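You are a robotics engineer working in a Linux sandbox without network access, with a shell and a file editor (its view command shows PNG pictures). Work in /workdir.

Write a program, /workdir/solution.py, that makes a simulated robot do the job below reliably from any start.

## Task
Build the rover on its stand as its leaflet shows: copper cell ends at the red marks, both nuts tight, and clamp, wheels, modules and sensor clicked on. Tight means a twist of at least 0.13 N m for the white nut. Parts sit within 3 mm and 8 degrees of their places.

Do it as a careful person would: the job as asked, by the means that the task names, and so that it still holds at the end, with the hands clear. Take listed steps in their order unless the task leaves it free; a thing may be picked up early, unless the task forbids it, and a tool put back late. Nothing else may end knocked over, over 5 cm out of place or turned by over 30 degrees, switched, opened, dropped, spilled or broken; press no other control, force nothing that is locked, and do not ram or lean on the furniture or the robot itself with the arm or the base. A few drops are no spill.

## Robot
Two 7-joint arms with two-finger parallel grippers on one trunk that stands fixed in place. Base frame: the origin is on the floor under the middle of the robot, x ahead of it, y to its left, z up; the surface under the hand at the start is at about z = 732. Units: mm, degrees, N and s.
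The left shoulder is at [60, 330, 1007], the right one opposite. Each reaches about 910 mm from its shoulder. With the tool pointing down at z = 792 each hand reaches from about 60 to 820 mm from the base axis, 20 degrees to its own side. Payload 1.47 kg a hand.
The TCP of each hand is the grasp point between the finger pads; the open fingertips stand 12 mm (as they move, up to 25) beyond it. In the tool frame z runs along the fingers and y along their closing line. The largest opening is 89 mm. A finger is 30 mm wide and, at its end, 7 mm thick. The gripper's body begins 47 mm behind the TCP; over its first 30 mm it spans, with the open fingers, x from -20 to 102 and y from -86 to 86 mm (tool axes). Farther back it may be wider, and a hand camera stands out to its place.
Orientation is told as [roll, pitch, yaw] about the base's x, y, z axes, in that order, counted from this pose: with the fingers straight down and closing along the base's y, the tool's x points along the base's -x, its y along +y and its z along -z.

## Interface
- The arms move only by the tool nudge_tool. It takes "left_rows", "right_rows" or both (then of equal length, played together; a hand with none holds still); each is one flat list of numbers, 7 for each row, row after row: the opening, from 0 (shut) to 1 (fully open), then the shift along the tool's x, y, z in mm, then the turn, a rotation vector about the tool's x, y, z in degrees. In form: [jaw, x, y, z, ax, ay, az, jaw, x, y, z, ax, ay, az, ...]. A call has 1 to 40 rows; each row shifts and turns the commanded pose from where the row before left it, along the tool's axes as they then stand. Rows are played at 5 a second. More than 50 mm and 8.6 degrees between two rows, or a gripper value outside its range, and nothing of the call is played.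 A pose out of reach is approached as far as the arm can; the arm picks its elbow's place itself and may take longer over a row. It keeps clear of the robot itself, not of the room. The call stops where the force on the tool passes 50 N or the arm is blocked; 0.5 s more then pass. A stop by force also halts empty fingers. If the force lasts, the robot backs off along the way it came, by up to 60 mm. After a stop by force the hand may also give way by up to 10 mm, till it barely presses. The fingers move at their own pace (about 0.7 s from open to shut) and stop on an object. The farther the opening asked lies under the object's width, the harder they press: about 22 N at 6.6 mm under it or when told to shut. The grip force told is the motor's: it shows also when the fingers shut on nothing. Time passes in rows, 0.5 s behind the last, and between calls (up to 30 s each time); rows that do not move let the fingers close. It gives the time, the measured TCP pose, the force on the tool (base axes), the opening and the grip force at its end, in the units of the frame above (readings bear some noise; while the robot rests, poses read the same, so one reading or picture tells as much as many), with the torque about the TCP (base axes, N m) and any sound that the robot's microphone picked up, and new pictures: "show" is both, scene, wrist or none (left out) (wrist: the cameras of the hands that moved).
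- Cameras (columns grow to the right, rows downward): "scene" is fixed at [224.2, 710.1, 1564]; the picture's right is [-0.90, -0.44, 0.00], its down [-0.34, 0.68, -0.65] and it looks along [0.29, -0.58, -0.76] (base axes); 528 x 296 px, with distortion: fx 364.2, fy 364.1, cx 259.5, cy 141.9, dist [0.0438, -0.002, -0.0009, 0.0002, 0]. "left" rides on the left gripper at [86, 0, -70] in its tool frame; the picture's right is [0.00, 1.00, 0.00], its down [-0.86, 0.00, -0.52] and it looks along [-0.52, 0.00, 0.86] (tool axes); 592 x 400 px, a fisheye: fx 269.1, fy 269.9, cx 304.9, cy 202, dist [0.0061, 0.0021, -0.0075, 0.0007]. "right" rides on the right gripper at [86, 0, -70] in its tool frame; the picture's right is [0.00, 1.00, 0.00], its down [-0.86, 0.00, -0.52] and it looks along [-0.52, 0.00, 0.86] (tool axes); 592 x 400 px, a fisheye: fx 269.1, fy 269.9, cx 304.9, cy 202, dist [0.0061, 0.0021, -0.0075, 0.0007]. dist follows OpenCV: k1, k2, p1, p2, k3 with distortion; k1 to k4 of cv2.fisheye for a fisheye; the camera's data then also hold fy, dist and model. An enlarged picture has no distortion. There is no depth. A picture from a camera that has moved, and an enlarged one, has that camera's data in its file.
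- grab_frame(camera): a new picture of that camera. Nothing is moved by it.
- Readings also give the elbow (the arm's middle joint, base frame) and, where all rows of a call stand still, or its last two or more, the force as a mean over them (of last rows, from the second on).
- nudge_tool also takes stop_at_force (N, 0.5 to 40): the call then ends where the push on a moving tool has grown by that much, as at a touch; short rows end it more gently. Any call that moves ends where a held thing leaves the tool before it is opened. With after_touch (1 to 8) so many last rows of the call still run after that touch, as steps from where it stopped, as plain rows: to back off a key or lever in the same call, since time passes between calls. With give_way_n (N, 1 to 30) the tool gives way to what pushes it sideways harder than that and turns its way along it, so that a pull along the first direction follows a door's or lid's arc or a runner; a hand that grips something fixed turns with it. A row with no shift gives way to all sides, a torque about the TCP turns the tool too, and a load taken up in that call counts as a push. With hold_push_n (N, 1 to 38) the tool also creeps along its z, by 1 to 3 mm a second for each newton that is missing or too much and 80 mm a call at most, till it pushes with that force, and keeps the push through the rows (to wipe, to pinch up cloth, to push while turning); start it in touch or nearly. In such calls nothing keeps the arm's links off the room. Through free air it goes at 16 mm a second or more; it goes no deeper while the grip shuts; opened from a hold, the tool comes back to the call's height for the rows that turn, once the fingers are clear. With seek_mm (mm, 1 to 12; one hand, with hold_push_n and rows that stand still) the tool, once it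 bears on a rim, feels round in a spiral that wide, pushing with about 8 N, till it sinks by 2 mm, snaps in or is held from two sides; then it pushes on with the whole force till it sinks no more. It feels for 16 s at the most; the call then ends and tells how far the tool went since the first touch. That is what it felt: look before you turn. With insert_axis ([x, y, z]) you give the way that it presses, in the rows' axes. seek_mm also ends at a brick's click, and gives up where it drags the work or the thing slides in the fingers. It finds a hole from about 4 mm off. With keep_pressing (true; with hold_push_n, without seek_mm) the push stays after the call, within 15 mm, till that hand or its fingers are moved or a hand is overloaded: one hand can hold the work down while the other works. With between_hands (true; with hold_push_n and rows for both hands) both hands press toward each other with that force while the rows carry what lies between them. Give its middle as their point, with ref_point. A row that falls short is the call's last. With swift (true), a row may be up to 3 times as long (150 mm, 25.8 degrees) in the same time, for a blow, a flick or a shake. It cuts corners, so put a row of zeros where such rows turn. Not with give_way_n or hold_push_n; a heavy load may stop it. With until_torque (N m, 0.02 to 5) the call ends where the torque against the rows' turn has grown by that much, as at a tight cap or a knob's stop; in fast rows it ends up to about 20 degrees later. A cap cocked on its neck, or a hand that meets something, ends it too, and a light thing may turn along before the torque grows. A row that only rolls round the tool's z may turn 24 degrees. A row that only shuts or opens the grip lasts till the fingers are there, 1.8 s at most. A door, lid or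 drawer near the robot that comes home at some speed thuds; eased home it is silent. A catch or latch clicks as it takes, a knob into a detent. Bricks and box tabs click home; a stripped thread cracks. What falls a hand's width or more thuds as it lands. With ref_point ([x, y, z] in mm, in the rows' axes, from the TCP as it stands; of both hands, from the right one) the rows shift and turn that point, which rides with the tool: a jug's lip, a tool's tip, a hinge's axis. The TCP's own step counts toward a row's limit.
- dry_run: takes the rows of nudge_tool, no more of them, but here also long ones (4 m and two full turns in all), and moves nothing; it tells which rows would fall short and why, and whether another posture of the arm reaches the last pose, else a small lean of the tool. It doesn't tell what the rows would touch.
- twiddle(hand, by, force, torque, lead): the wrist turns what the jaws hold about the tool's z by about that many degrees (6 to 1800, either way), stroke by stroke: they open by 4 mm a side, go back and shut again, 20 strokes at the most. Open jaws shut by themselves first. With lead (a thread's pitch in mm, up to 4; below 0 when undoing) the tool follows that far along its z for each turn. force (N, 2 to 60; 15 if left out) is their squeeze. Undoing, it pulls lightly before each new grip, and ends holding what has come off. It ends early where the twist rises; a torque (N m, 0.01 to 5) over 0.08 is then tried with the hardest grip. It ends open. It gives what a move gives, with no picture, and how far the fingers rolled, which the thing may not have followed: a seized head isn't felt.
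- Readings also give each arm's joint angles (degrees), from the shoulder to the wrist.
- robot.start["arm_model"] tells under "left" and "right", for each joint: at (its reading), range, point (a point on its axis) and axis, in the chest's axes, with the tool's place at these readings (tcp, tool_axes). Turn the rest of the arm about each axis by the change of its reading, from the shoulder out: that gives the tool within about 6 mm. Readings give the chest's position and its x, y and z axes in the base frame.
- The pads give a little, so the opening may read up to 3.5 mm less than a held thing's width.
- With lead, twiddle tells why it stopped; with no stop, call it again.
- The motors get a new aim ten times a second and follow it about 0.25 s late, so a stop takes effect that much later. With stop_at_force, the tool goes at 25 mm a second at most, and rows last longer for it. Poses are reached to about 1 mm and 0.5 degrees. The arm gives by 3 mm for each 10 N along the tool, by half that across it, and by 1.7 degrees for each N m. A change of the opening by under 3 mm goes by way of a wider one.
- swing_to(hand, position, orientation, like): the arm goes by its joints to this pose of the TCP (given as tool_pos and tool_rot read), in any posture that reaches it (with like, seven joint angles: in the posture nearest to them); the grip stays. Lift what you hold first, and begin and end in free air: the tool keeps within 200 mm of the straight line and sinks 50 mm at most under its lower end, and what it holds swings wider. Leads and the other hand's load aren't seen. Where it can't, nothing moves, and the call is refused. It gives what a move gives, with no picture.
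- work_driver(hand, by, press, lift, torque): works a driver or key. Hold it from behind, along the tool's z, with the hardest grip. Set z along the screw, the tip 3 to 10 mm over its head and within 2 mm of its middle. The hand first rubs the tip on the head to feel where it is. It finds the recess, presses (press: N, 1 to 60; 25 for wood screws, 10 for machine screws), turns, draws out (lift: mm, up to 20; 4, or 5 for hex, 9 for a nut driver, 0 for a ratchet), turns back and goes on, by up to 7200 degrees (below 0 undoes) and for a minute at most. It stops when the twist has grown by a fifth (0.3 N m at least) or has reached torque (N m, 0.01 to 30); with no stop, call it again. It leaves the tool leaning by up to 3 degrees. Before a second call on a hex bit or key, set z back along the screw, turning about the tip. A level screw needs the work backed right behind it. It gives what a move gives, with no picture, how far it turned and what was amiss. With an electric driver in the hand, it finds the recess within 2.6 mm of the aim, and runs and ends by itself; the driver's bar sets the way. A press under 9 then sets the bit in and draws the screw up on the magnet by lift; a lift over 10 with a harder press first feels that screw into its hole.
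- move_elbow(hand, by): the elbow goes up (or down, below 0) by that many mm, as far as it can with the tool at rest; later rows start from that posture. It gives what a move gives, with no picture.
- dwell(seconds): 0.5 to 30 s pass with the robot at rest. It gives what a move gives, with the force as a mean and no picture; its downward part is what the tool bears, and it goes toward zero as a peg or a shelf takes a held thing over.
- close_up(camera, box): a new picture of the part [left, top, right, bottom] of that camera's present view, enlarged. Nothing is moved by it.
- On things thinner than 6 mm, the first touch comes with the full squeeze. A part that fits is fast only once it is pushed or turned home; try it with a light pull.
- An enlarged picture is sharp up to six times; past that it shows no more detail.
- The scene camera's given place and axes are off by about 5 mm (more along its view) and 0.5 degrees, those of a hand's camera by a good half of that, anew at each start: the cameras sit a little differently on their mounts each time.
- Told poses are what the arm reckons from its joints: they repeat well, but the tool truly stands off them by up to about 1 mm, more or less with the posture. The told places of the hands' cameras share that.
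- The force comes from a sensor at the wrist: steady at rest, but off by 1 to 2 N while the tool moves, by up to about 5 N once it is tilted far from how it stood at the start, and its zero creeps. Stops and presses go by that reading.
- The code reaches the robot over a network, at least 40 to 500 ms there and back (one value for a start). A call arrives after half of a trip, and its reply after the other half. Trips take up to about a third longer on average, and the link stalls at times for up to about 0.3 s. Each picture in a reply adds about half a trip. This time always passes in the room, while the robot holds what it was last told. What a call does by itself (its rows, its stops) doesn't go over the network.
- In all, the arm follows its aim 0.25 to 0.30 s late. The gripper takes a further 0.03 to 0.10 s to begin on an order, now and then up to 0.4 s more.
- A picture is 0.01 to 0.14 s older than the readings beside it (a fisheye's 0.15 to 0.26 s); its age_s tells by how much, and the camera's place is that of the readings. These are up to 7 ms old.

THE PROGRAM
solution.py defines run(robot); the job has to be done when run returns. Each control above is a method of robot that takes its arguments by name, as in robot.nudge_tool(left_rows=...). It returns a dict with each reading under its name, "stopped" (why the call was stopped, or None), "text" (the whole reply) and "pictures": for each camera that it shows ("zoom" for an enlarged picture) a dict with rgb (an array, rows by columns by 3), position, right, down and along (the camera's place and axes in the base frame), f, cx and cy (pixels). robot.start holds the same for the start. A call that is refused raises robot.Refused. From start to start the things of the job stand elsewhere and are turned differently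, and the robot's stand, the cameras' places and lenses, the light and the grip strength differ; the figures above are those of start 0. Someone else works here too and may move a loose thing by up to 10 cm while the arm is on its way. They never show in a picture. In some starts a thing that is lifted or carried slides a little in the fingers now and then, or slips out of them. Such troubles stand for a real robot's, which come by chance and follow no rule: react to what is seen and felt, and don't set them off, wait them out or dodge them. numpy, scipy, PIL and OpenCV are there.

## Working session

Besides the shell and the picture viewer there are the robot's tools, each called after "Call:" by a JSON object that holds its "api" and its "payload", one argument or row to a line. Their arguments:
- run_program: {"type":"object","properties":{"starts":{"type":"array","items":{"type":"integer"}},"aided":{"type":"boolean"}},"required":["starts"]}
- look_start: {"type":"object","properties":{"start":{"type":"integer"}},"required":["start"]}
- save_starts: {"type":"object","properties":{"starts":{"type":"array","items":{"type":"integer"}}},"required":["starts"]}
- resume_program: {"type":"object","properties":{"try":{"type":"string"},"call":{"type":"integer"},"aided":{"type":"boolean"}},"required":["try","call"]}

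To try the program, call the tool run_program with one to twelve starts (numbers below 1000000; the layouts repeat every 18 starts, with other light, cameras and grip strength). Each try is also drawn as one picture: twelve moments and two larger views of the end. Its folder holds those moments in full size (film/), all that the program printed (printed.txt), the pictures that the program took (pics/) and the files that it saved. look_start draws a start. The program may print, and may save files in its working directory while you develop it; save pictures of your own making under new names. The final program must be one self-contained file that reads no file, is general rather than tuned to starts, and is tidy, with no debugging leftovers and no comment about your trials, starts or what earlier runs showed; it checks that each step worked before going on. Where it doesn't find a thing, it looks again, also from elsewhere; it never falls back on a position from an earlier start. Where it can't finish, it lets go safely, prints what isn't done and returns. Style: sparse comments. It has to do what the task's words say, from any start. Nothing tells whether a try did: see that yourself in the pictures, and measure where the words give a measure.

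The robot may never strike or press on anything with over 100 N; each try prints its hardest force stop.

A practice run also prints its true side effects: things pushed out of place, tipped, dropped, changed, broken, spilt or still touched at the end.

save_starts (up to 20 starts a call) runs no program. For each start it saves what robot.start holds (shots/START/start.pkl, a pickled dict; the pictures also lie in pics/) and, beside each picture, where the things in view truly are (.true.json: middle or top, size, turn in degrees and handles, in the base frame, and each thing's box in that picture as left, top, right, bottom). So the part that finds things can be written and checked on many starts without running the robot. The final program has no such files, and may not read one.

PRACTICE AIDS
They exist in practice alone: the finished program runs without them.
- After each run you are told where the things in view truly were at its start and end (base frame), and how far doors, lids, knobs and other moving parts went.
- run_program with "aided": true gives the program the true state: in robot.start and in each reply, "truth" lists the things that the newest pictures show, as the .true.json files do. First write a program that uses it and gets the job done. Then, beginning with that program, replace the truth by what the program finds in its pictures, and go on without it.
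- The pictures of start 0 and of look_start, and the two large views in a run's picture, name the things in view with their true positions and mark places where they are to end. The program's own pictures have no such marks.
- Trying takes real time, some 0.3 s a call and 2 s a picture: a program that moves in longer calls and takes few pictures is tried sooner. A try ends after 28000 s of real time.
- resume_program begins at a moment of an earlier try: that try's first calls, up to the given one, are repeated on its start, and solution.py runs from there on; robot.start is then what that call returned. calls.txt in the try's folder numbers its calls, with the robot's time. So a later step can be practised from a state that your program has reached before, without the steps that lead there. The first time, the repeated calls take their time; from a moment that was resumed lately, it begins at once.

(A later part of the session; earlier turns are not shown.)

```bash
cd /workdir; cat src/c_match.py src/d_parts.py src/e_arm.py
```

```text
class Plan:
    """Tints on a level grid, blended from the views that see it steeply but without the lamp's glare."""

    def __init__(self, views, centre, half, step, others=()):
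        xs, ys = (np.arange(-int(h / step), int(h / step) + 1) * step for h in np.broadcast_to(half, 2))
        self.points = np.stack(np.broadcast_arrays(xs[:, None], ys, 0.0), -1) + centre
        self.step, self.eye = step, views[0].eye if len(views) == 1 else None
        self.tints, total = 0, 0
        for view in views:
            seen = view.shows(self.points)
            seen[seen] = ~view.hides(self.points[seen], others)
            distance = np.linalg.norm(view.eye - self.points, axis=-1)
            steep = (view.eye[2] - centre[2]) / distance
            weight = np.float32(seen * (300 / distance) ** 2 * steep ** 8 * (1 - 0.85 * steep ** 60))
            self.tints, total = self.tints + weight * classify(view.sample(self.points)), total + weight
        self.seen = total > 0
        self.tints = np.where(self.seen, self.tints / np.maximum(total, 1e-12), 0.3).astype(np.float32)

    def match(self, shape, poses):
        """For each grid point the best score of the shape shifted there from the grid's middle, and which pose gave it."""
        middle = self.points[len(self.points) // 2, self.points.shape[1] // 2]
        tints = sorted({solid[-1] for solid in shape.boxes + shape.rods})
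        layers = [self.tints[t] for t in tints] + [(1 - self.tints[[t for t in tints if t != STEEL]].max(0)) * (0.6 + 0.4 * self.tints[TABLE])]
        rim, scores = int(round(4 / self.step)), []
        for pose in poses:
            corners = apply(pose, shape.corners())
            if self.eye is not None:
                corners = self.eye + (corners - self.eye) * (middle[2] - self.eye[2]) / (corners[:, 2:] - self.eye[2])
            xs, ys = (np.arange(-n, n + 1) * self.step for n in (np.abs(corners - middle).max(0)[:2] / self.step).astype(int) + rim + 1)
            grid = (np.stack(np.broadcast_arrays(xs[:, None], ys, 0.0), -1) + middle).reshape(-1, 3)
            back = inverse(pose)
            drawn = shape.cast(apply(back, grid + 300 * Z if self.eye is None else self.eye), apply(back, grid))[1].reshape(len(xs), -1)
            masks = [drawn == t for t in tints] + [ndimage.binary_dilation(drawn >= 0, iterations=rim) & (drawn < 0)]
            shares = np.array([np.sqrt(m.sum()) * (0.5 if t == STEEL else 1) for m, t in zip(masks, tints)])
            shares = np.r_[0.65 * shares / shares.sum(), 0.35]
            scores.append(np.exp(sum(share * np.log(0.03 + np.maximum(cv2.filter2D(layer, -1, np.float32(mask / mask.sum()), borderType=cv2.BORDER_CONSTANT), 0))
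                                     for share, layer, mask in zip(shares, layers, masks) if share > 0)))
        return np.max(scores, 0), np.argmax(scores, 0)

    def erase(self, shape, pose):
        """Takes a known thing out, so that nothing else is found in it."""
        points, back = self.points.reshape(-1, 3), inverse(pose)
        near = np.linalg.norm(points - pose[:3, 3], axis=1) < 130
        near[near] = shape.cast(apply(back, points[near] + 300 * Z), apply(back, points[near]), 2.0)[1] >= 0
        self.tints[:, near.reshape(self.seen.shape)] = 0


# ---------------------------------------------------------------- the kit

TABLE_HEIGHT, STAND = 732.0, 26.0
STUDS = (-27.0, 76.0)
SOCKETS = (-29.2, 3.3, 67.6)
SLOTS = (-26.25, -8.75, 8.75, 26.25)


def chassis_shape():
    """Origin in the middle of the plate's top, x to the front."""
    shape = Shape().box(both(89.7), both(44.7), (-4, 0), ORANGE)
    for side in (-1, 1):
        shape.pocket(-51, side * 33, (64.7, 18.7), 2.5, 0, 6, 1, ORANGE)
    shape.pocket(25, 0, (75, 59), 2.5, 0, 4, 1, ORANGE)
    shape.box((-57.9, -44.1), both(7.75), (0, 22), ORANGE).box((-54, -48), both(3), (22, 30.5), ORANGE)
    for x in STUDS:
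        shape.box((x - 3.9, x + 3.9), both(14.8), (0, 24), ORANGE).rod(2, (x, 0, 29.2), 2.5, 10.4, STEEL)
    return shape


def motor_shape():
    shape = Shape().box((-32, 8.2), both(11.05), (0, 18), YELLOW, fillet=1.8)
    shape.rod(0, (18.4, 0, 9), 9, 21.4, STEEL).rod(0, (30.55, 0, 9), 8.45, 2.9, DARK)
    return shape.rod(2, (-20, 0, 20.5), 5, 6, WHITE).rod(2, (-20, 0, 28.3), 3, 9.6, WHITE)


def wheel_shape():
    return Shape().rod(2, (0, 0, 8), 27.93, 16, DARK).rod(2, (0, 0, 8), 19.93, 16.02, WHITE)


def clamp_shape():
    return Shape().box(both(7.9), both(41.9), (0.15, 8.85), DARK).outline(both(3.2), both(3.2), 8.85)


def holder_shape():
    shape = Shape().box(both(35.4), both(26), (0, 2.7), DARK, edges=False)
    for side in (-1, 1):
        shape.box(both(36.85), (side * 25.9, side * 28.87), (0.1, 14.3), DARK)
    for x in np.arange(-2, 3) * 17.5:
        shape.box((x - 0.45, x + 0.45), both(25.9), (2.7 * (abs(x) < 30), 11), DARK)
    return shape


def cell_shape():
    return Shape().rod(1, (0, -8.1, 0), 7.08, 33.7, TEAL).rod(1, (0, 16.2, 0), 7.08, 14.9, COPPER).rod(1, (0, 24.3, 0), 2.5, 1.3, STEEL)


def deck_shape():
    shape = Shape().box(both(76.93), both(27.92), (0, 3), PURPLE)
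    for x in STUDS:
        shape.ring(2, (x - 37, 0, 3), 2.95)
    for x in SOCKETS:
        shape.pocket(x, 0, (9.15, 26.55), 2.5, 3, 10.5, 1.05, DARK)
    return shape


def nut_shape():
    return Shape().rod(2, (0, 0, 8.95), 10.5, 10.1, WHITE).rod(2, (0, 0, 2), 6.3, 4, WHITE).ring(2, (0, 0, 14), 2.75)


def plug():
    return Shape().box(both(4.4), both(13), (0, 6.3), DARK)


def module_shape(tint, top, height):
    return plug().box(both(9.4), both(17.9), (6.2, 9.4), tint).box(both(top[0]), both(top[1]), (9.4, height), DARK)


def sensor_shape():
    shape = plug().box((-5.3, -2.6), both(21.9), (6.2, 28), BLUE)
    return shape.rod(0, (1.85, -12.5, 17.85), 8, 8.9, STEEL).rod(0, (1.85, 12.5, 17.85), 8, 8.9, STEEL)


class Kind:
    """A sort of part. pinches are ways to hold it: closing axis, width, middle and half size of the faces that the pads meet.

    rest: how high above the table it may lie; tips: the last angle of a quarter turn that it makes by its own weight."""

    def __init__(self, name, shape, count, pinches, spin=None, twins=1, rest=0.0, tips=0.0):
        self.name, self.shape, self.count, self.spin, self.rest, self.tips = name, shape, count, spin, rest, tips
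        self.pinches = [(axis, width, np.array(middle, float), np.array(half, float)) for axis, width, middle, half in pinches]
        self.corners = shape.corners()
        self.middle = np.mean(shape.extent(), axis=0)
        self.radius = np.linalg.norm(self.corners - self.middle, axis=1).max()
        self.points = surface(shape.bounds(), 6.0)
        axis, twins = (Z, twins) if spin is None else (spin, 24)
        self.twins = [frame(axes=turn(axis * 360 * k / twins)) for k in range(twins)]

    def resting(self, axes, spot):
        """The pose with these axes that has the part's middle over a spot and its lowest point on it."""
        position = spot - axes @ self.middle
        position[2] = spot[2] - (self.corners @ axes[2]).min()
        return frame(position, axes)

    def level(self, axes):
        """The nearest axes with which the part lies still on a table."""
        if self.spin is not None and abs(axes[2] @ self.spin) < 0.7:
            return onto(axes @ self.spin, unit(axes @ self.spin * (1, 1, 0))) @ axes
        k = np.abs(axes[2]).argmax()
        return onto(axes[:, k] * np.sign(axes[2, k]), Z) @ axes

    def settled(self, pose, floor):
        return self.upright(self.resting(self.level(pose[:3, :3]), np.r_[apply(pose, self.middle)[:2], floor]))

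    def upright(self, pose):
        """The same pose, spun about the part's own axis to a standard angle if it is round."""
        if self.spin is None or abs(pose[2, :3] @ self.spin) > 0.7:
            return pose
        mark, up = np.roll(self.spin, 1), pose[2, :3]
        return pose @ frame(axes=turn(self.spin * np.degrees(np.arctan2(up @ np.cross(self.spin, mark), up @ mark))))


CHASSIS = chassis_shape()
MODULE_PINCHES = [(Y, 36, (0, 0, 8), (9, 0, 1.5)), (X, 19, (0, 0, 8), (0, 15, 1.5))]
DECK = Kind("deck", deck_shape(), 1, [(X, 14.1, (3.3, 0, 8), (0, 15, 2.7)), (Y, 56, (3, 0, 1.5), (15, 0, 1.5))], rest=8)
WHEEL = Kind("wheel", wheel_shape(), 2, [(X, 55.9, (0, 0, 8), (0, 2, 8))], spin=Z)
MOTOR = Kind("motor", motor_shape(), 2, [(X, 64, (0, 0, 9), (0, 7, 7)), (Y, 22, (-4, 0, 9), (10, 0, 8)), (Z, 18, (4, 0, 9), (8, 9, 0))], tips=15)
HOLDER = Kind("holder", holder_shape(), 1, [(Y, 58, (0, 0, 7), (15, 0, 7)), (X, 73, (0, 0, 6), (0, 15, 5))], twins=2)
CELL = Kind("cell", cell_shape(), 4, [(Y, 50, (0, 0, 0), (5, 0, 5)), (X, 14.2, (0, 0, 0), (0, 15, 2))], spin=Y, rest=3)
DRIVER = Kind("driver", module_shape(RED, (6.93, 7.95), 20.3), 1, MODULE_PINCHES, twins=2)
CONTROLLER = Kind("controller", module_shape(GREEN, (4.9, 14.9), 13.95), 1, MODULE_PINCHES, twins=2)
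NUT = Kind("nut", nut_shape(), 2, [(Y, 21, (0, 0, 9), (2, 0, 5))], spin=Z)
SENSOR = Kind("sensor", sensor_shape(), 1, [(Y, 44, (-4, 0, 17), (1.5, 0, 10)), (X, 11.7, (0.5, 0, 18), (0, 15, 7))])
CLAMP = Kind("clamp", clamp_shape(), 1, [(X, 16, (0, 0, 4.5), (0, 15, 4.5)), (Y, 84, (0, 0, 4.5), (8, 0, 4.5))], twins=2)
KINDS = [DECK, WHEEL, MOTOR, HOLDER, CELL, DRIVER, CONTROLLER, NUT, SENSOR, CLAMP]


class Part:
    """pose is in the base frame while the part is loose; fitted is its pose on the chassis once it is in place."""

    def __init__(self, kind, pose):
        self.kind, self.pose, self.fitted, self.view = kind, pose, None, None

    @property
    def middle(self):
        return apply(self.pose, self.kind.middle)


class Job:
    """A part's seat on the chassis or on an earlier part, and the grips that can bring it there.

    grips: fingertip place and camera heading in the base's frame, width, leans and a handicap.
    way: the direction in which the part goes on; depth: how far it travels from first touch to its seat;
    drop: how far above its seat it is let go."""

    def __init__(self, name, kind, seat, grips, depth, base=None, way=-Z, clicks=False, drop=0.0):
        self.name, self.kind, self.seat, self.depth, self.base = name, kind, seat, depth, base
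        self.way, self.clicks, self.drop, self.part = way, clicks, drop, None
        self.grips = []
        for tip, yaw, width, leans, handicap in grips:
            for side, lean, roll in itertools.product((0, 180), leans, (0, -15, 15, -30, 30) if kind is WHEEL else (0,)):
                axes = hand_axes(yaw + side, lean)
                tool = frame(np.array(tip) + Z * 15 * np.sin(np.radians(abs(lean))) - axes[:, 2] * tip_depth(width), axes)
                self.grips.append((frame(axes=turn(Z * roll)) @ inverse(seat) @ tool, width, handicap + abs(lean) / 20 + abs(roll) / 30))


def leaflet():
    jobs, level, leaning = [], (0,), (0, -12, 12)
    for side, name in ((1, "left"), (-1, "right")):
        seat = frame((-51, side * 24, 11), turn(X * -90 * side))
        jobs.append(Job(name + " motor", MOTOR, seat, [((-48, side * 33, 9), 0, 18, leaning, 0), ((-51, side * 33, 8.5), 90, 64, level, 1)], 6))
    jobs.append(Job("clamp", CLAMP, frame((-51, 0, 22)), [((-51, 12, 24), 90, 16, level, 0)], 9, clicks=True))
    for side, name in ((1, "left"), (-1, "right")):
        seat = frame((-71, side * 47.5, 11), turn(X * -90 * side))
        jobs.append(Job(name + " wheel", WHEEL, seat, [((-71, side * 62, 4), 90, 55.9, level, 0)], 10, way=-side * Y, clicks=True))
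    holder = Job("holder", HOLDER, frame((25, 0, 0)), [((25, 0, 6.5), 0, 58, leaning, 0)], 4)
    cells = [Job(f"cell {k + 1}", CELL, frame((x, 0, 10), turn(Z * 180 * k)), [((x, 0, 11.5), 0, 50, level, 0)], 11.5, holder, drop=5)
             for k, x in enumerate(SLOTS)]
    deck = Job("deck", DECK, frame((37, 0, 24)), [((40.3, 0, 28.3), 90, 14.1, leaning, 0), ((40, 0, 22), 0, 56, leaning, 1)], 11)
    nuts = [Job(name + " nut", NUT, frame((x, 0, 27)), [((x, 0, 35.7), yaw, 21, level, 0) for yaw in (0, 90)], 8)
            for name, x in zip(("rear", "front"), STUDS)]
    modules = [Job(kind.name, kind, frame((x, 0, 4.2)), [((x + dx, 0, z), 0, width, leaning, 0)], 6.5, deck, clicks=True)
               for kind, x, dx, z, width in zip((DRIVER, CONTROLLER, SENSOR), SOCKETS, (0, 0, -1), (7.7, 7.7, 14), (36, 36, 44))]
    return jobs + [holder, *cells, deck, *nuts, *modules]


# ---------------------------------------------------------------- the arms

OPEN = 88.7
STILL = [0.0] * 6
CAMERA = frame((86, 0, -70), np.array([[0, -0.855, -0.519], [1, 0, 0], [0, -0.519, 0.855]]))


class Trouble(Exception):
    """A step went wrong in a way that looking again may mend."""


class Kinematics:
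    def __init__(self, model, chest):
        self.points = apply(chest, model["point"])
        self.axes = unit(np.array(model["axis"]) @ chest[:3, :3].T)
        self.at = np.array(model["at"], float)
        self.low, self.high = np.array(model["range"], float).T
        self.tool = chest @ frame(model["tcp"], np.array(model["tool_axes"], float).T)
        self.shoulder = self.points[0]
        self.span = np.linalg.norm(np.diff(self.points[[0, 3, 4]], axis=0), axis=1).sum()

    def forward(self, q):
        R, t = np.tile(np.eye(3), (len(q), 1, 1)), np.zeros((len(q), 3))
        points, axes = [], []
        for k in range(7):
            points.append(R @ self.points[k] + t)
            axes.append(R @ self.axes[k])
            R = R @ turn((q[:, k:k + 1] - self.at[k]) * self.axes[k])
            t = points[-1] - R @ self.points[k]
        return R @ self.tool[:3, 3] + t, R @ self.tool[:3, :3], np.stack(points, 1), np.stack(axes, 1)

    def solve(self, poses):
        """Elbow-up postures for tool poses, with a cost for each that is infinite out of reach."""
        poses = np.array(poses).reshape(-1, 4, 4)
        out = poses[:, :3, 3] - 247 * poses[:, :3, 2] - self.shoulder
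        bearing = np.degrees(np.arctan2(out[:, 1], out[:, 0]))
        rest = np.tile([0.0, 10, 0, 110, 0, 60, 0], (len(poses), 1))
        rest[:, 0] = bearing * self.axes[0, 2]
        _, R, _, axes = self.forward(rest)
        swing = Rotation.from_matrix(poses[:, :3, :3] @ R.transpose(0, 2, 1)).as_quat()
        roll = 2 * np.degrees(np.arctan2((swing[:, :3] * axes[:, 6]).sum(1), swing[:, 3]))
        rest[:, 6] = (roll + 180) % 360 - 180
        q, weight = rest.copy(), np.array([1, 0.3, 1, 0.3, 1, 0.3, 0.0])
        for step in range(45):
            q = np.clip(q, self.low + 10, self.high - 10)
            t, R, points, axes = self.forward(q)
            error = np.hstack([(poses[:, :3, 3] - t) / 4, turn_of(poses[:, :3, :3] @ R.transpose(0, 2, 1))])
            J = np.concatenate([np.radians(np.cross(axes, t[:, None] - points)) / 4, axes], 2)
            stiff = 0.01 + 50 * ((q < self.low + 10.01) | (q > self.high - 10.01))
            pull = 0.01 * weight * (rest - q) * 0.3 * (step < 30)
            move = np.linalg.solve(J @ J.transpose(0, 2, 1) + stiff[:, :, None] * np.eye(7),
                                   J @ error[:, :, None] + pull[:, :, None])[:, :, 0]
            q = q + move * np.minimum(1, 20 / np.abs(move).max(1, keepdims=True).clip(1e-9))
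        slack = self.span - np.linalg.norm(points[:, 4] - self.shoulder, axis=1)
        margin = np.minimum(q - self.low, self.high - q).min(1)
        cost = np.maximum(35 - margin, 0) / 15 + np.maximum(40 - slack, 0) / 15
        fine = (np.abs(error).max(1) < 0.5) & (slack > 6) & (points[:, 3, 2] > self.shoulder[2] - 20)
        return q, np.where(fine, cost, np.inf)
```

```bash
cd /workdir; cat src/f_hand.py src/g_room.py src/h_eyes.py
```

```text
def tip_depth(gap):
    """How far the fingertips stand beyond the TCP at an opening."""
    return np.sqrt(52.5 ** 2 - (gap / 2 - 10) ** 2) - 27.7


def fingers(gap):
    shape, tip, g = Shape(), tip_depth(gap), gap / 2
    for s in (-1, 1):
        shape.box(both(15), (s * g, s * (g + 6.7)), (tip - 38, tip), DARK)
        shape.box(both(8), (s * (g + 6), s * (g + 13.2)), (tip - 40, tip - 8), DARK)
        shape.box(both(12.5), (s * (g + 2), s * (g + 20)), (-75, tip - 39), DARK)
        shape.box(both(8), (s * (g + 15), s * (g + 34)), (-80, tip - 50), DARK)
        shape.box(both(6), (s * (g + 25), s * (g + 52 - 0.11 * gap)), (-90, tip - 60), DARK)
    return shape.box((-22, 27), both(52), (-110, -45), DARK)


@lru_cache(None)
def hand_points(gap):
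    """Points on the fingertips and on the rest of the hand, in the tool's frame."""
    boxes = fingers(gap).bounds()
    body = Shape().box((73, 109), both(20), (-98, -62), DARK).box((27, 80), both(15), (-125, -90), DARK)
    body.box((-55, -30), both(14), (-115, -80), DARK).box(both(38), both(42), (-290, -125), DARK)
    return surface(boxes[0:2] + boxes[5:7], 5.0), surface(boxes[2:5] + boxes[7:] + body.bounds(), 14.0)


class Link:
    """The robot and its latest readings."""

    def __init__(self, robot):
        self.robot, self.readings = robot, dict(robot.start)

    def call(self, control, **arguments):
        try:
            reply = getattr(self.robot, control)(**arguments)
        except self.robot.Refused as refusal:
            raise Trouble(f"{control} was refused: {refusal}") from refusal
        if "time_s" in reply:
            self.readings = reply
        return reply


class Hand:
    """An arm with its gripper and camera. aim is the pose that it was last told to hold."""

    def __init__(self, link, name, side):
        self.link, self.name, self.side = link, name, side
        start = link.readings
        chest = frame(start["chest position"], np.array(start["chest axes"]).T)
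        self.arm = Kinematics(start["arm_model"][name], chest)
        self.lens = {k: v for k, v in start["pictures"][name].items() if k != "rgb"}
        self.size = np.array(start["pictures"][name]["rgb"].shape[1::-1])
        self.aim, self.opening = self.pose, OPEN
        self.mount, self.balance, self.chassis = np.eye(4), np.float32([1.04, 1, 0.92]), None

    def reading(self, what):
        return np.array(self.link.readings[f"{self.name}_{what}"], float)

    @property
    def pose(self):
        return frame(self.reading("tool_pos"), Rotation.from_euler("xyz", self.reading("tool_rot"), degrees=True).as_matrix() @ DOWN)

    @property
    def gap(self):
        return float(self.reading("finger_gap"))

    def rows(self, path, step):
        rows, here = [], self.aim
        for goal in path:
            shift, swing = goal[:3, 3] - here[:3, 3], turn_of(here[:3, :3].T @ goal[:3, :3])
            n = int(max(1, np.ceil(np.linalg.norm(shift) / step), np.ceil(np.linalg.norm(swing) / 8.0)))
            rows += [[*((here[:3, :3] @ turn(swing * k / n)).T @ shift / n), *(swing / n)] for k in range(n)]
            here = goal
        return rows

    def play(self, rows, **options):
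        jaw = float(np.clip(self.opening / OPEN, 0, 1))
        for k in range(0, len(rows), 40):
            flat = [float(v) for row in rows[k:k + 40] for v in (jaw, *row)]
            reply = self.link.call("nudge_tool", **{self.name + "_rows": flat}, **options)
            if reply["stopped"]:
                break
        if reply["stopped"] or "hold_push_n" in options or "give_way_n" in options:
            self.aim = self.pose
        return reply

    def move(self, *path, step=40.0, **options):
        reply = self.play(self.rows(path, step) + [STILL], **options)
        if not reply["stopped"]:
            self.aim = path[-1]
        return reply

    def reach(self, *path, step=40.0):
        """A move through free air that has to arrive."""
        for _ in range(2):
            stopped = self.move(*path, step=step)["stopped"]
            shift, swing = apart(self.pose, path[-1])
            if shift < 2.5 and swing < 1.2:
                return
            self.aim, path = self.pose, path[-1:]
            if stopped or shift > 15:
                break
        raise Trouble(f"the {self.name} hand did not arrive ({stopped})")

    def set_opening(self, opening):
        self.opening = opening
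        return self.play([STILL])

    def swing(self, goal):
        angles = Rotation.from_matrix(goal[:3, :3] @ DOWN).as_euler("xyz", degrees=True)
        self.link.call("swing_to", hand=self.name, position=goal[:3, 3].tolist(), orientation=angles.tolist(), like=self.arm.solve(goal)[0][0].tolist())
        self.aim = goal if apart(goal, self.pose)[0] < 2.5 else self.pose

    def sweep(self, start, goal):
        """Poses from start to goal, turning the way round that the wrist allows."""
        def bearing(T):
            return heading(T[:3, 3] - 247 * T[:3, 2] - self.arm.shoulder)

        (yaw, tilt), (end_yaw, end_tilt) = split_yaw(start), split_yaw(goal)
        wrist = (self.arm.solve(goal)[0][0, 6] - self.reading("joint angles")[6]) * (self.arm.axes[6] @ self.arm.tool[:3, 2])
        roll = bearing(goal) - bearing(start) - wrist
        by = (end_yaw - yaw - roll + 180) % 360 - 180 + roll
        n = int(max(np.linalg.norm(goal[:3, 3] - start[:3, 3]) / 38, np.hypot(by, np.linalg.norm(end_tilt - tilt)) / 7.5)) + 1
        return [frame(start[:3, 3] + s * (goal - start)[:3, 3], turn(Z * (yaw + s * by)) @ turn(tilt + s * (end_tilt - tilt)) @ DOWN)
                for s in np.linspace(0, 1, n + 1)]

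    def view(self, picture):
        told = told_camera(picture)
        view = View(picture, told @ self.mount, self.balance)
        view.told, view.tool = told, told @ inverse(CAMERA)
        view.covers = [(fingers(self.gap), view.tool)]
        return view

    def look(self, points=None):
        """The whole picture, or an enlargement that takes in the points."""
        if points is None:
            return self.view(self.link.call("grab_frame", camera=self.name)["pictures"][self.name])
        uv = project(self.lens, self.pose @ CAMERA @ self.mount, np.array(points, float))
        half = np.clip(np.ptp(uv, axis=0).max() / 2 + 4, 42, 160)
        u, v = np.clip((uv.min(0) + uv.max(0)) / 2, half, self.size - 1 - half)
        box = [int(round(c)) for c in (u - half, v - half, u + half, v + half)]
        return self.view(self.link.call("close_up", camera=self.name, box=box)["pictures"]["zoom"])

    def command(self, view, goal):
        """What to tell the arm so that the tool, placed as in the view, comes to the goal."""
        return moved(self.aim, twist_between(view.tool, goal))


def sighting(target, yaw, lean, distance):
    """A tool pose whose camera looks at the target from a distance."""
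    axes = hand_axes(yaw, lean)
    return frame(target - distance * axes @ CAMERA[:3, 2] - axes @ CAMERA[:3, 3], axes)


def backed(tool, by):
    return shifted(tool, -by * tool[:3, 2])


# ---------------------------------------------------------------- what stands on the table

def convex(mask):
    hull = cv2.convexHull(cv2.findNonZero(np.uint8(mask)))
    return cv2.fillConvexPoly(np.zeros(mask.shape, np.uint8), hull, 1) > 0


def largest(mask):
    labels, _ = ndimage.label(ndimage.binary_opening(mask, iterations=2))
    return labels == np.argmax(np.bincount(labels.ravel())[1:]) + 1


class Room:
    """The table round the chassis: where the mat is bare, and how high the things off the mat may stand.

    Behind the mat they lean back like the leaflet; beside it they count as tall as a bottle."""

    STEP = 2.0

    def __init__(self, plan):
        self.points, self.floor = plan.points, plan.points[0, 0, 2]
        self.mat = convex(largest(plan.tints[MAT] > 0.5))
        self.bare = ndimage.binary_closing(plan.tints[MAT] > 0.5) & self.mat
        top = plan.tints[TABLE] > 0.5
        runs = [ndimage.label(top.mean(axis) > 0.15)[0] for axis in (1, 0)]
        self.table = np.outer(*(run == run[len(run) // 2] for run in runs))
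        wood = top & (plan.tints[MAT] < 0.5)
        foreign = ndimage.binary_erosion(self.table, iterations=5) & ~wood & ~ndimage.binary_dilation(self.mat, iterations=2)
        foreign = ndimage.binary_opening(foreign, iterations=2)
        behind = self.points[..., 0] > self.points[self.mat][:, 0].max() + 10
        slope = 15 + 1.9 * self.STEP * ndimage.distance_transform_edt(ndimage.binary_closing(foreign, iterations=3))
        self.heights = np.float32(np.where(behind, slope, 95) * foreign)

    def cells(self, points):
        index = np.rint((points[..., :2] - self.points[0, 0, :2]) / self.STEP).astype(int)
        return tuple(np.clip(index[..., k], 0, self.mat.shape[k] - 1) for k in (0, 1))

    def draw(self, shape, pose):
        """The grid window under a shape, and the shape's height in it."""
        window = tuple(slice(max(i.min() - 7, 0), i.max() + 8) for i in self.cells(apply(pose, shape.corners())))
        points, back = self.points[window].reshape(-1, 3), inverse(pose)
        first = shape.cast(apply(back, points + 400 * Z), apply(back, points), 0.5)[0]
        return window, np.maximum(400 * (1 - first), 0).reshape(self.mat[window].shape)

    def forget(self, shape, pose, bare):
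        """Takes a known thing out of what was seen, so that it counts no more once it has been moved."""
        window, heights = self.draw(shape, pose)
        under = ndimage.binary_dilation(heights > 0, iterations=5)
        self.heights[window][under] = 0
        if bare:
            self.bare[window] |= under & self.mat[window]


class Obstacles:
    """Height maps of the room and some shapes, widened by a tight, a near and a far margin."""

    def __init__(self, room, things):
        self.room, heights = room, room.heights.copy()
        for shape, pose in things:
            window, top = room.draw(shape, pose)
            heights[window] = np.maximum(heights[window], top)
        rough = np.maximum(heights, np.float32(room.mat & ~room.bare) * 9)
        self.tight, self.near, self.far = (room.floor + cv2.dilate(source, cv2.getStructuringElement(cv2.MORPH_ELLIPSE, (n, n)))
                                           for source, n in ((heights, 3), (rough, 7), (rough, 17)))

    def gaps(self, poses, points, *maps):
        poses = np.float32(poses).reshape(-1, 4, 4)
        placed = np.float32(points) @ poses[:, :3, :3].transpose(0, 2, 1) + poses[:, None, :3, 3]
        cells = self.room.cells(placed)
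        return [(placed[..., 2] - heights[cells]).min(1) for heights in maps]

    def cost(self, poses, gap):
        """How cramped the hand is at each pose; infinite where it would touch."""
        tips, body = hand_points(round(gap))
        tight, near = self.gaps(poses, tips, self.tight, self.near)
        close, far = self.gaps(poses, body, self.near, self.far)
        return np.where((tight > 0.3) & (close > 3), ramp(near, 0.3, -3) + 1.5 * ramp(far, 15, -5), np.inf)

    def clear(self, poses, gap, load):
        return self.gaps(poses, np.vstack([*hand_points(round(gap)), load]), self.far)[0].min() > 10


# ---------------------------------------------------------------- finding things

def fit_chassis(view, pose, rough):
    if rough:
        pose = Fit(CHASSIS, pose, [view], freedoms(x=4, y=4, c=0.7, z=4, a=1, b=1)).pose
    return Fit(CHASSIS, pose, [view], freedoms(view.camera[:3, :3], x=0.7, y=0.7, z=3 if rough else 1, a=1, b=1, c=1))


def calibrate(hand, views, pose):
    """Finds how the camera sits on the hand, and where the chassis is by this arm's reckoning."""
    for rough in (True, False):
        fits = [fit_chassis(view, pose, rough) for view in views]
        seen = [(view.told, inverse(view.camera) @ fit.pose,
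                 np.linalg.cholesky(np.linalg.inv(np.linalg.inv(fit.information + 1e-6 * np.eye(6)) + np.diag([0.09] * 3 + [0.004] * 3))).T)
                for view, fit in zip(views, fits) if fit.quality > 0.42]
        if len(seen) < 3:
            raise Trouble(f"the {hand.name} camera did not make out the chassis")

        def misfit(x):
            mount, chassis = frame(x[:3], turn(x[3:6])), moved(pose, x[6:])
            return np.concatenate([weight @ twist_between(chassis, told @ mount @ found) for told, found, weight in seen]
                                  + [x[:6] / (3, 3, 5, 0.4, 0.4, 0.4)])

        x = least_squares(misfit, np.zeros(12), loss="soft_l1").x
        hand.mount, pose = frame(x[:3], turn(x[3:6])), moved(pose, x[6:])
        for view in views:
            view.camera = view.told @ hand.mount
    hand.chassis = pose


def balance_on_mat(hand, view, chassis):
    a = np.radians(np.arange(0, 360, 2))
    ring = apply(chassis, np.stack(np.broadcast_arrays(np.outer([120, 130, 140, 150], np.cos(a)), np.outer([75, 85, 95, 105], np.sin(a)), -STAND), -1))
    colours = view.sample(ring)[view.shows(ring)]
    colours = colours[classify(colours)[TABLE] > 0.3]
    if len(colours) > 40:
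        cast = np.median(colours / colours[:, 1:2], 0) / MAT_COLOUR
        hand.balance = np.float32(hand.balance * cast / cast[1])


def headings(kind, axes):
    """The turns about the vertical that have to be tried to match a part lying with these axes."""
    if kind.spin is not None and abs(axes[2] @ kind.spin) > 0.9:
        return np.zeros(1)
    full = 180 if len(kind.twins) == 2 and abs(axes[2, 2]) > 0.9 else 360
    return np.arange(0, full, np.clip(380 / kind.radius, 5, 15))


def spot_kind(plan, kind, axes, floor, count, allowed):
    """The best few places of a kind of part in a plan, with their scores."""
    middle = plan.points[len(plan.points) // 2, plan.points.shape[1] // 2]
    poses = [kind.resting(turn(Z * yaw) @ axes, np.r_[middle[:2], floor]) for yaw in headings(kind, axes)]
    scores, which = plan.match(kind.shape, poses)
    scores, found = scores * allowed, []
    for _ in range(count):
        at = np.unravel_index(scores.argmax(), scores.shape)
        found.append((float(scores[at]), shifted(poses[which[at]], plan.points[at] - middle)))
        local = apply(inverse(found[-1][1]), plan.points + (0, 0, apply(found[-1][1], kind.middle)[2] - middle[2]))
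        lo, hi = kind.shape.extent()
        scores[((local > lo - 6) & (local < hi + 6)).all(-1)] = 0
    return found


def colour_match(kind, pose, view, radius, others, turns=(0,)):
    """For each turn, the best score of a part's colours near a pose in one view, and the pose there."""
    middle = apply(pose, kind.middle)
    plan = Plan([view], middle, 1.3 * kind.radius + radius + 8, max(0.8, kind.radius / 24, view.pixel_size(middle[None])), others)
    near, found = np.linalg.norm(plan.points - middle, axis=-1) <= radius, []
    for by in turns:
        start = turned(pose, Z * by, middle)
        scores = plan.match(kind.shape, [start])[0] * near
        at = np.unravel_index(scores.argmax(), scores.shape)
        found.append((float(scores[at]), shifted(start, plan.points[at] - middle)))
    return found


def loose_freedoms(kind, pose, view, lateral, depth, yaw, tilt):
    """Freedoms of a lying part: across the line of sight and in yaw first, then along that line and in tilt."""
    sight = unit(apply(pose, kind.middle) - view.eye)
    right = unit(np.cross(sight, view.camera[:3, 1]))
    across = freedoms(np.column_stack([right, np.cross(sight, right), sight]), x=lateral, y=lateral, z=depth)
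    turns = freedoms(c=yaw, a=tilt, b=tilt)
    if kind.spin is not None:
        axis = pose[:3, :3] @ kind.spin
        turns[:, 3:] -= np.outer(turns[:, 3:] @ axis, axis)
    return np.vstack([across[:2], turns[:1], across[2:], turns[1:]])


def fit_near(kind, pose, view, others):
    return Fit(kind.shape, pose, [view], loose_freedoms(kind, pose, view, 1.2, 4, 90 / kind.radius + 1, 3), others)


def fit_loose(kind, pose, view, others):
    """A lying part's colour score and fit in a close view. Turns and tilts are tried, as it may lie on something."""
    turns = headings(kind, pose[:3, :3])
    found = colour_match(kind, pose, view, 11, others, turns)
    scores = np.array([score for score, _ in found])
    peaks = [k for k in np.argsort(-scores) if scores[k] >= max(scores[k - 1], scores[(k + 1) % len(scores)], 0.8 * scores.max())]
    best = max((fit_near(kind, found[k][1], view, others) for k in peaks[:3]), key=lambda fit: fit.quality)
    if best.quality < 0.55 or kind is DECK:
        start, middle = best.pose, apply(best.pose, kind.middle)
        for axis, by in itertools.product((start[:3, k] for k in range(3) if abs(start[2, k]) < 0.7), (-14, -7, 7, 14)):
            if abs(by) * np.abs(np.cross(apply(start, kind.corners) - middle, axis)[:, 2]).max() < 650:
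                best = max(best, fit_near(kind, turned(start, axis * by, middle), view, others), key=lambda fit: fit.quality)
    return scores.max(), max(best, fit_near(kind, best.pose, view, others), key=lambda fit: fit.quality)


def laid_flat(kind, fit, view, others, floor):
    """The fit again with the part flat on the table, if the picture bears that out."""
    pose, middle = fit.pose, apply(fit.pose, kind.middle)
    axes = kind.level(pose[:3, :3])
    flat = kind.resting(axes, np.r_[middle[:2], floor])
    rise = apply(flat, kind.middle)[2] - middle[2]
    if abs(rise) > 2.8 or apart(flat, pose)[1] > 4:
        return fit
    flat = shifted(flat, (view.eye - middle) * (1, 1, 0) * rise / (view.eye - middle)[2])
    free = freedoms(x=1, y=1, z=0.12, a=0.15, b=0.15, c=1 if len(headings(kind, axes)) > 1 else 1e-3)
    again = Fit(kind.shape, flat, [view], free, others, search=False)
    return again if again.quality > fit.quality - 0.06 else fit
```

```bash
cd /workdir; cat src/i_bench.py src/j_plan.py
```

```text
# ---------------------------------------------------------------- getting about and looking

NO_LOAD = np.zeros((0, 3))


class Missing(Trouble):
    """A part that is needed has not been seen."""


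class Lost(Missing):
    """A part is not where it was thought to be."""

    def __init__(self, part, why):
        super().__init__(f"the {part.kind.name} {why}")
        self.part = part


def box_points(shape, pose, margin):
    lo, hi = shape.extent()
    return apply(pose, list(itertools.product(*zip(lo - margin, hi + margin))))


class Bench:
    """What is known of the table, and the moves that keep clear of it. grip is the tool's pose on the held part."""

    def __init__(self, robot):
        self.link = Link(robot)
        self.hands = [Hand(self.link, "left", 1), Hand(self.link, "right", -1)]
        self.hand, self.room, self.parts, self.ruled_out = None, None, [], []
        self.held, self.grip, self.width = None, None, 0.0

    @property
    def chassis(self):
        return self.hand.chassis

    def loose(self, kind=None):
        return [part for part in self.parts if part.fitted is None and kind in (None, part.kind)]

    def assembly(self, without=None):
        return [(CHASSIS, self.chassis)] + [(part.kind.shape, self.chassis @ part.fitted) for part in self.parts
                                            if part.fitted is not None and part is not without]

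    def things(self, without=None):
        return self.assembly(without) + [(part.kind.shape, part.pose) for part in self.loose() if part is not without]

    def neighbours(self, part):
        return [(shape, pose) for shape, pose in self.things(part)
                if shape is CHASSIS or np.linalg.norm(pose[:2, 3] - part.middle[:2]) < part.kind.radius + 100]

    def obstacles(self, without=None):
        return Obstacles(self.room, self.things(without))

    def seat_of(self, job):
        return self.chassis @ (job.seat if job.base is None else job.base.part.fitted @ job.seat)

    def rest_pose(self, hand):
        return frame((380, hand.side * 420, 1050), hand_axes(hand.side * 120))

    def use(self, hand):
        if self.hand not in (None, hand):
            self.park()
        self.hand = hand

    def park(self):
        hand = self.hand
        hand.opening = OPEN
        hand.reach(shifted(hand.aim, Z * max(0, 930 - hand.aim[2, 3])))
        hand.reach(*hand.sweep(hand.aim, self.rest_pose(hand)))
        if np.abs(hand.reading("joint angles") - hand.arm.solve(hand.aim)[0][0]).max() > 25:
            hand.swing(self.rest_pose(hand))

    def travel(self, goal):
        """Up, across and down, as low as is clear."""
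        hand, held = self.hand, self.held
        load = NO_LOAD if held is None else apply(inverse(self.grip), held.kind.points)
        obstacles = self.room and self.obstacles(held)
        for level in min(hand.aim[2, 3], goal[2, 3]) + np.arange(0, 200, 20):
            path = hand.sweep(*(shifted(T, Z * max(0, level - T[2, 3])) for T in (hand.aim, goal)))
            if not obstacles or obstacles.clear(path, max(hand.opening, hand.gap), load):
                break
        hand.reach(*path, goal, step=40.0 if held is None else 30.0)

    def viewpoints(self, hand, target, distance, yaws):
        """Tool poses that look at a target, with their costs."""
        leans = np.tile([-12, 0, 12, 25, 40], len(yaws))
        poses = np.array([sighting(target, yaw, lean, distance) for yaw, lean in zip(np.repeat(yaws, 5), leans)])
        return poses, hand.arm.solve(poses)[1] + np.abs(leans) / 25 + 0.7 * (leans == 25)

    def look_from_above(self, target, distance, yaw, part=None):
        hand, offsets = self.hand, np.arange(-180, 180, 30)
        poses, cost = self.viewpoints(hand, target, distance, yaw + offsets)
        cost += np.abs(np.repeat(offsets, 5)) / 90
        if self.room:
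            cost += self.obstacles().cost(poses, OPEN)
        if part is not None:
            corners, eyes = apply(part.pose, part.kind.corners[::5]), (poses @ CAMERA)[:, :3, 3]
            for shape, pose in self.neighbours(part):
                back = inverse(pose)
                first = shape.cast(apply(back, np.repeat(eyes, len(corners), 0)), apply(back, np.tile(corners, (len(eyes), 1))))[0]
                cost += 4 * (first < 0.99).reshape(len(eyes), -1).mean(1)
        if not np.isfinite(cost.min()):
            raise Trouble(f"the {hand.name} hand cannot look there")
        self.travel(poses[cost.argmin()])

    def rough_chassis(self, views):
        plan = Plan(views, np.array([560.0, 0, TABLE_HEIGHT + STAND]), (330, 400), 4.0)
        middle = plan.points[len(plan.points) // 2, plan.points.shape[1] // 2]
        plate = Shape().box(both(90), both(45), (-4, 0), ORANGE)
        poses = [frame(middle, turn(Z * yaw)) for yaw in np.arange(0, 180, 5)]
        scores, which = plan.match(plate, poses)
        at = np.unravel_index(scores.argmax(), scores.shape)
        return shifted(poses[which[at]], plan.points[at] - middle) if scores[at] > 0.6 else None

    def find_chassis(self):
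        guess = self.rough_chassis([hand.view(self.link.readings["pictures"][hand.name]) for hand in self.hands])
        for hand in self.hands:
            hand.swing(self.rest_pose(hand))
        self.use(self.hands[1])
        spots = [(550, 0), (550, -200), (650, 100), (400, 100)]
        for attempt in range(7):
            spot = spots[attempt % 4] if guess is None else guess[:2, 3]
            self.look_from_above(np.array([*spot, TABLE_HEIGHT + STAND]), 380 if guess is None else 270, -170)
            guess = self.rough_chassis([self.hand.look()])
            if guess is not None and np.linalg.norm(guess[:2, 3] - spot) < 45:
                return guess
        raise Trouble("the chassis was not found")

    def get_bearings(self, pose):
        """Colour balance, camera mount and chassis pose for the hand in use."""
        hand, views = self.hand, []
        for yaw in (200, 135, 70, 10, 100):
            self.look_from_above(pose[:3, 3], 210, hand.side * yaw)
            if not views:
                wide = hand.look()
                balance_on_mat(hand, wide, pose)
            views.append(hand.look(box_points(CHASSIS, pose, 2)))
        starts = [pose @ frame(axes=turn(Z * (flip + by))) for flip in (0, 180) for by in (-2, 0, 2)]
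        calibrate(hand, views, max((fit_chassis(views[1], start, True) for start in starts), key=lambda fit: fit.quality).pose)

    def scan(self, twist=0):
        """Whole pictures of this hand's half of the table."""
        views = []
        for dx, dy in ((-110, 70), (-110, 240), (90, 240), (90, 70)):
            target = self.chassis[:3, 3] + (dx, self.hand.side * dy, -STAND)
            self.look_from_above(target, 320, self.hand.side * 165 + twist)
            views.append(self.hand.look())
        return views

    def survey(self):
        pose, views = self.find_chassis(), []
        for hand in reversed(self.hands):
            self.use(hand)
            self.get_bearings(pose)
            pose = hand.chassis
            views += self.scan()
        self.room = Room(Plan(views, pose[:3, 3] - Z * STAND, (400, 520), Room.STEP))
        self.search(views)
        for part in self.parts:
            self.room.forget(part.kind.shape, part.pose, part.kind.rest == 0)

    def search(self, views):
        """Looks in the views for the parts that are unaccounted for."""
        plan = Plan(views, self.chassis[:3, 3] + (0, 0, 12 - STAND), (260, 380), 2.0)
        allowed = ndimage.binary_erosion(self.room.table[self.room.cells(plan.points)], iterations=2)
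        plan.tints *= allowed
        for thing in self.things():
            plan.erase(*thing)
        for kind in KINDS:
            missing = kind.count - sum(part.kind is kind for part in self.parts)
            free = allowed & plan.seen
            for other, spot in self.ruled_out:
                if other is kind:
                    free &= np.linalg.norm(plan.points[..., :2] - spot[:2], axis=-1) > 12
            for score, pose in spot_kind(plan, kind, np.eye(3), self.room.floor + kind.rest, missing, free) if missing else ():
                if score > 0.42:
                    self.parts.append(Part(kind, pose))
                    plan.erase(kind.shape, pose)

    def inspect(self, part, yaw):
        """A close look at a loose part, which settles its pose."""
        kind = part.kind
        self.hand.opening = OPEN
        self.look_from_above(part.middle, 150 + 0.6 * kind.radius, yaw, part)
        view, others = self.hand.look(box_points(kind.shape, part.pose, 9)), self.neighbours(part)
        score, fit = fit_loose(kind, part.pose, view, others)
        if score < 0.42 or fit.quality < 0.48:
            raise Lost(part, "is not where it was")
        part.pose, part.view = kind.upright(laid_flat(kind, fit, view, others, self.chassis[2, 3] - STAND).pose), view


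# ---------------------------------------------------------------- choosing grips

class Grasp:
    """A way to take a part: pose is the part's pose as the grip needs it, grip the tool's pose on the part.

    With a goal, the part is only laid down there again."""

    def __init__(self, cost, hand, pose, grip, width, opening, goal=None):
        self.cost, self.hand, self.pose, self.grip = cost, hand, pose, grip
        self.width, self.opening, self.goal = width, opening, goal


def cheapest(grasps):
    return min((grasp for grasp in grasps if grasp and np.isfinite(grasp.cost)), key=lambda grasp: grasp.cost, default=None)


def reach_cost(hand, tools):
    tools = np.array(tools)
    raised = tools.copy()
    raised[:, 2, 3] += 55
    cost = hand.arm.solve(np.concatenate([tools, raised]))[1]
    return cost.reshape(2, -1).max(0) + np.maximum(-hand.side * tools[:, 1, 3] - 60, 0) / 150


def room_to_open(obstacles, tools, width):
    """The cost of each tool pose and the opening for it: wide where there is room."""
    openings = np.minimum([width + 13, width + 7], OPEN)
    costs = np.array([obstacles.cost(tools, opening) + 0.4 * k for k, opening in enumerate(openings)])
    shut = obstacles.cost(tools, width)
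    return costs.min(0) + np.where(np.isfinite(shut), 0, np.inf), openings[costs.argmin(0)]


def pinch_grip(kind, pinch, axes, ups):
    """The tool pose with these axes that gets most pad on the part and keeps the tips off the table below each of ups."""
    _, width, middle, half = pinch
    face = np.array(list(itertools.product(*(np.linspace(-h, h, 7 if h else 1) for h in half)))) @ axes
    slide, depth = (grid.ravel() for grid in np.meshgrid(np.arange(-14, 15.0), np.arange(-8, 11, 0.5)))
    covered = ramp(15 - np.abs(face[:, 0] - slide[:, None]), 1, 4) * ramp(depth[:, None] - face[:, 2], 0.5, 3)
    score = covered.mean(1) - 0.006 * np.abs(slide) - 0.003 * np.abs(depth - 4)
    tips = middle + slide[:, None] * axes[:, 0] + depth[:, None] * axes[:, 2]
    for up in ups:
        score[tips @ up - 15 * abs(axes[:, 0] @ up) < (kind.corners @ up).min() + 2.2] = -1
    return frame(tips[score.argmax()] - axes[:, 2] * tip_depth(width), axes), score.max()


class Planner:
    """Works out how to take one part, as if the ignored one were not there."""

    def __init__(self, bench, part, ignored=None):
        self.bench, self.part, self.kind, room = bench, part, part.kind, bench.room
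        loose = [(other.kind.shape, other.pose) for other in bench.loose() if other not in (part, ignored)]
        self.beside, self.around = Obstacles(room, loose), Obstacles(room, loose + bench.assembly(part))
        space = ndimage.distance_transform_edt(room.bare & (self.around.tight < room.floor + 1)) * room.STEP - self.kind.radius
        self.spots = room.points[::10, ::10][space[::10, ::10] > 4]
        self.cramped = ramp(space[room.cells(self.spots)], 35, 4) + np.maximum(self.spots[:, 0] - 600, 0) / 150

    def switching(self, hand):
        return 0.0 if hand is self.bench.hand else 0.8

    def fitting(self, job, pose, hands):
        """The best grasp that takes the part from a pose straight to its seat."""
        options = [(pose @ twin, *grip) for twin in self.kind.twins for grip in job.grips]
        options = [option for option in options if (option[0] @ option[1])[2, 2] < -0.85]
        seat, back = self.bench.seat_of(job), -self.bench.chassis[:3, :3] @ job.way * (job.depth + 3)
        if not options or self.beside.gaps([seat, shifted(seat, back)], self.kind.points, self.beside.tight)[0].min() < 1:
            return None
        picks, puts = np.array([(start @ grip, seat @ grip) for start, grip, _, _ in options]).transpose(1, 0, 2, 3)
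        cost = np.array([handicap for *_, handicap in options]) + np.degrees(np.arccos(np.minimum(-picks[:, 2, 2], 1))) / 20
        widths, openings = np.array([width for _, _, width, _ in options]), np.zeros(len(options))
        for width in set(widths):
            at = widths == width
            cramped, openings[at] = room_to_open(self.around, picks[at], width)
            cost[at] += cramped + np.maximum(self.beside.cost(puts[at], width + 6), self.beside.cost([shifted(put, back) for put in puts[at]], width))
        order = [k for k in np.argsort(cost)[:40] if np.isfinite(cost[k])]
        found = []
        for hand in hands if order else ():
            total = cost[order] + reach_cost(hand, [*picks[order], *puts[order]]).reshape(2, -1).sum(0) + self.switching(hand)
            k = order[total.argmin()]
            found.append(Grasp(total.min(), hand, *options[k][:3], openings[k]))
        return cheapest(found)

    def turning(self, pose, up, hands):
        """Grasps that can set the part down with its direction up pointing upward, best first."""
        kind, options = self.kind, []
        for pinch, sign in itertools.product(kind.pinches, (1, -1)):
            closing, groups = sign * pinch[0], {}
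            for start in (pose @ twin for twin in kind.twins):
                if max(abs(start[2, :3] @ closing), abs(up @ closing)) < 0.25:
                    groups.setdefault(tuple(np.round(start[2, :3] * 2)), []).append(start)
            if kind.spin is not None and groups:
                level = min(abs(start[2, :3] @ closing) - start[2, :3] @ up for group in groups.values() for start in group)
                groups = {0: [start for group in groups.values() for start in group if abs(start[2, :3] @ closing) - start[2, :3] @ up < level + 0.05]}
            for group, lean in itertools.product(groups.values(), (-35, -30, -25, -20, -10, 0, 15, 30, 45, 50, 55, 60, 65)):
                now = group[0][2, :3]
                down = -unit(now - closing * (now @ closing))
                axes = turn(closing * lean) @ np.column_stack([np.cross(closing, down), closing, down])
                end_lean = np.degrees(np.arctan2(axes[:, 0] @ up, -axes[:, 2] @ up))
                if -36 < end_lean < 66:
                    grip, hold = pinch_grip(kind, pinch, axes, (now, up))
                    cost, openings = room_to_open(self.around, np.array(group) @ grip, pinch[1])
                    cost += (abs(lean) + abs(end_lean)) / 40 + 2 * (1 - hold) + sum(0.3 * (abs(a - 15) > 47) for a in (lean, end_lean))
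                    options += [(c, start, grip, pinch[1], o) for c, start, o in zip(cost, group, openings) if hold > 0.12 and np.isfinite(c)]
        found = []
        for hand in hands if options else ():
            reach = reach_cost(hand, [start @ grip for _, start, grip, _, _ in options]) + self.switching(hand)
            found += [Grasp(option[0] + extra, hand, *option[1:]) for option, extra in zip(options, reach) if np.isfinite(extra)]
        best = {(grasp.hand, id(grasp.grip)): grasp for grasp in sorted(found, key=lambda grasp: -grasp.cost)}
        return sorted(best.values(), key=lambda grasp: grasp.cost)

    def moving(self, pose, up, hands, onward, tries):
        """A grasp and a free place to lay the part down. onward(pose) tells what going on from there would cost."""
        now = unit(np.round(pose[2, :3]))
        up = unit(up + now * np.tan(np.radians(self.kind.tips)))
        grasps, ranked = self.turning(pose, up, hands)[:4], []
        if not grasps or not len(self.spots):
            return None
        cramped = self.cramped + np.linalg.norm(self.spots[:, :2] - pose[:2, 3], axis=1) / 500
        keep = []
        for k in np.argsort(cramped):
            if len(keep) < 30 and all(np.linalg.norm(self.spots[k] - self.spots[other]) > 25 for other in keep):
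                keep.append(k)
        goals = np.array([self.kind.resting(turn(Z * yaw) @ onto(up, Z), self.spots[k]) for k in keep for yaw in range(0, 360, 30)])
        for grasp in grasps:
            puts = goals @ grasp.grip
            cost = np.repeat(cramped[keep], 12) + self.around.cost(puts, min(grasp.width + 10, OPEN))
            order = [k for k in np.argsort(cost)[:150] if np.isfinite(cost[k])]
            if order:
                cost = grasp.cost + cost[order] + reach_cost(grasp.hand, puts[order])
                ranked += [(cost[k], grasp, goals[order[k]]) for k in np.argsort(cost)[:tries] if np.isfinite(cost[k])]
        best = None
        for count, (cost, grasp, goal) in enumerate(sorted(ranked, key=lambda option: option[0])[:2 * tries]):
            if best and count >= tries / 3:
                break
            best = cheapest([best, Grasp(cost + onward(self.kind.settled(goal, self.bench.room.floor)), grasp.hand, grasp.pose, grasp.grip, grasp.width, grasp.opening, goal)])
        return best

    def route(self, job, pose, hands, stops=2):
        """The first grasp on the way to the seat, with the part laid down so many times at most."""
        def onward(later):
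            def cost(goal):
                grasp = self.route(job, goal, self.bench.hands, later)
                return np.inf if grasp is None else 1 + grasp.cost
            return cost

        best, wanted, now = self.fitting(job, pose, hands), job.seat[2, :3], unit(np.round(pose[2, :3]))
        if stops > 0 and (best is None or best.cost > 5):
            best = cheapest([best, self.moving(pose, wanted, hands, onward(0), 12 if stops > 1 else 2)])
        if stops > 1 and best is None:
            for up in [now] + [up for up in (*np.eye(3), *-np.eye(3)) if abs(up @ now) + abs(up @ wanted) < 0.1]:
                best = best or self.moving(pose, up, hands, onward(1), 6)
        return best
```

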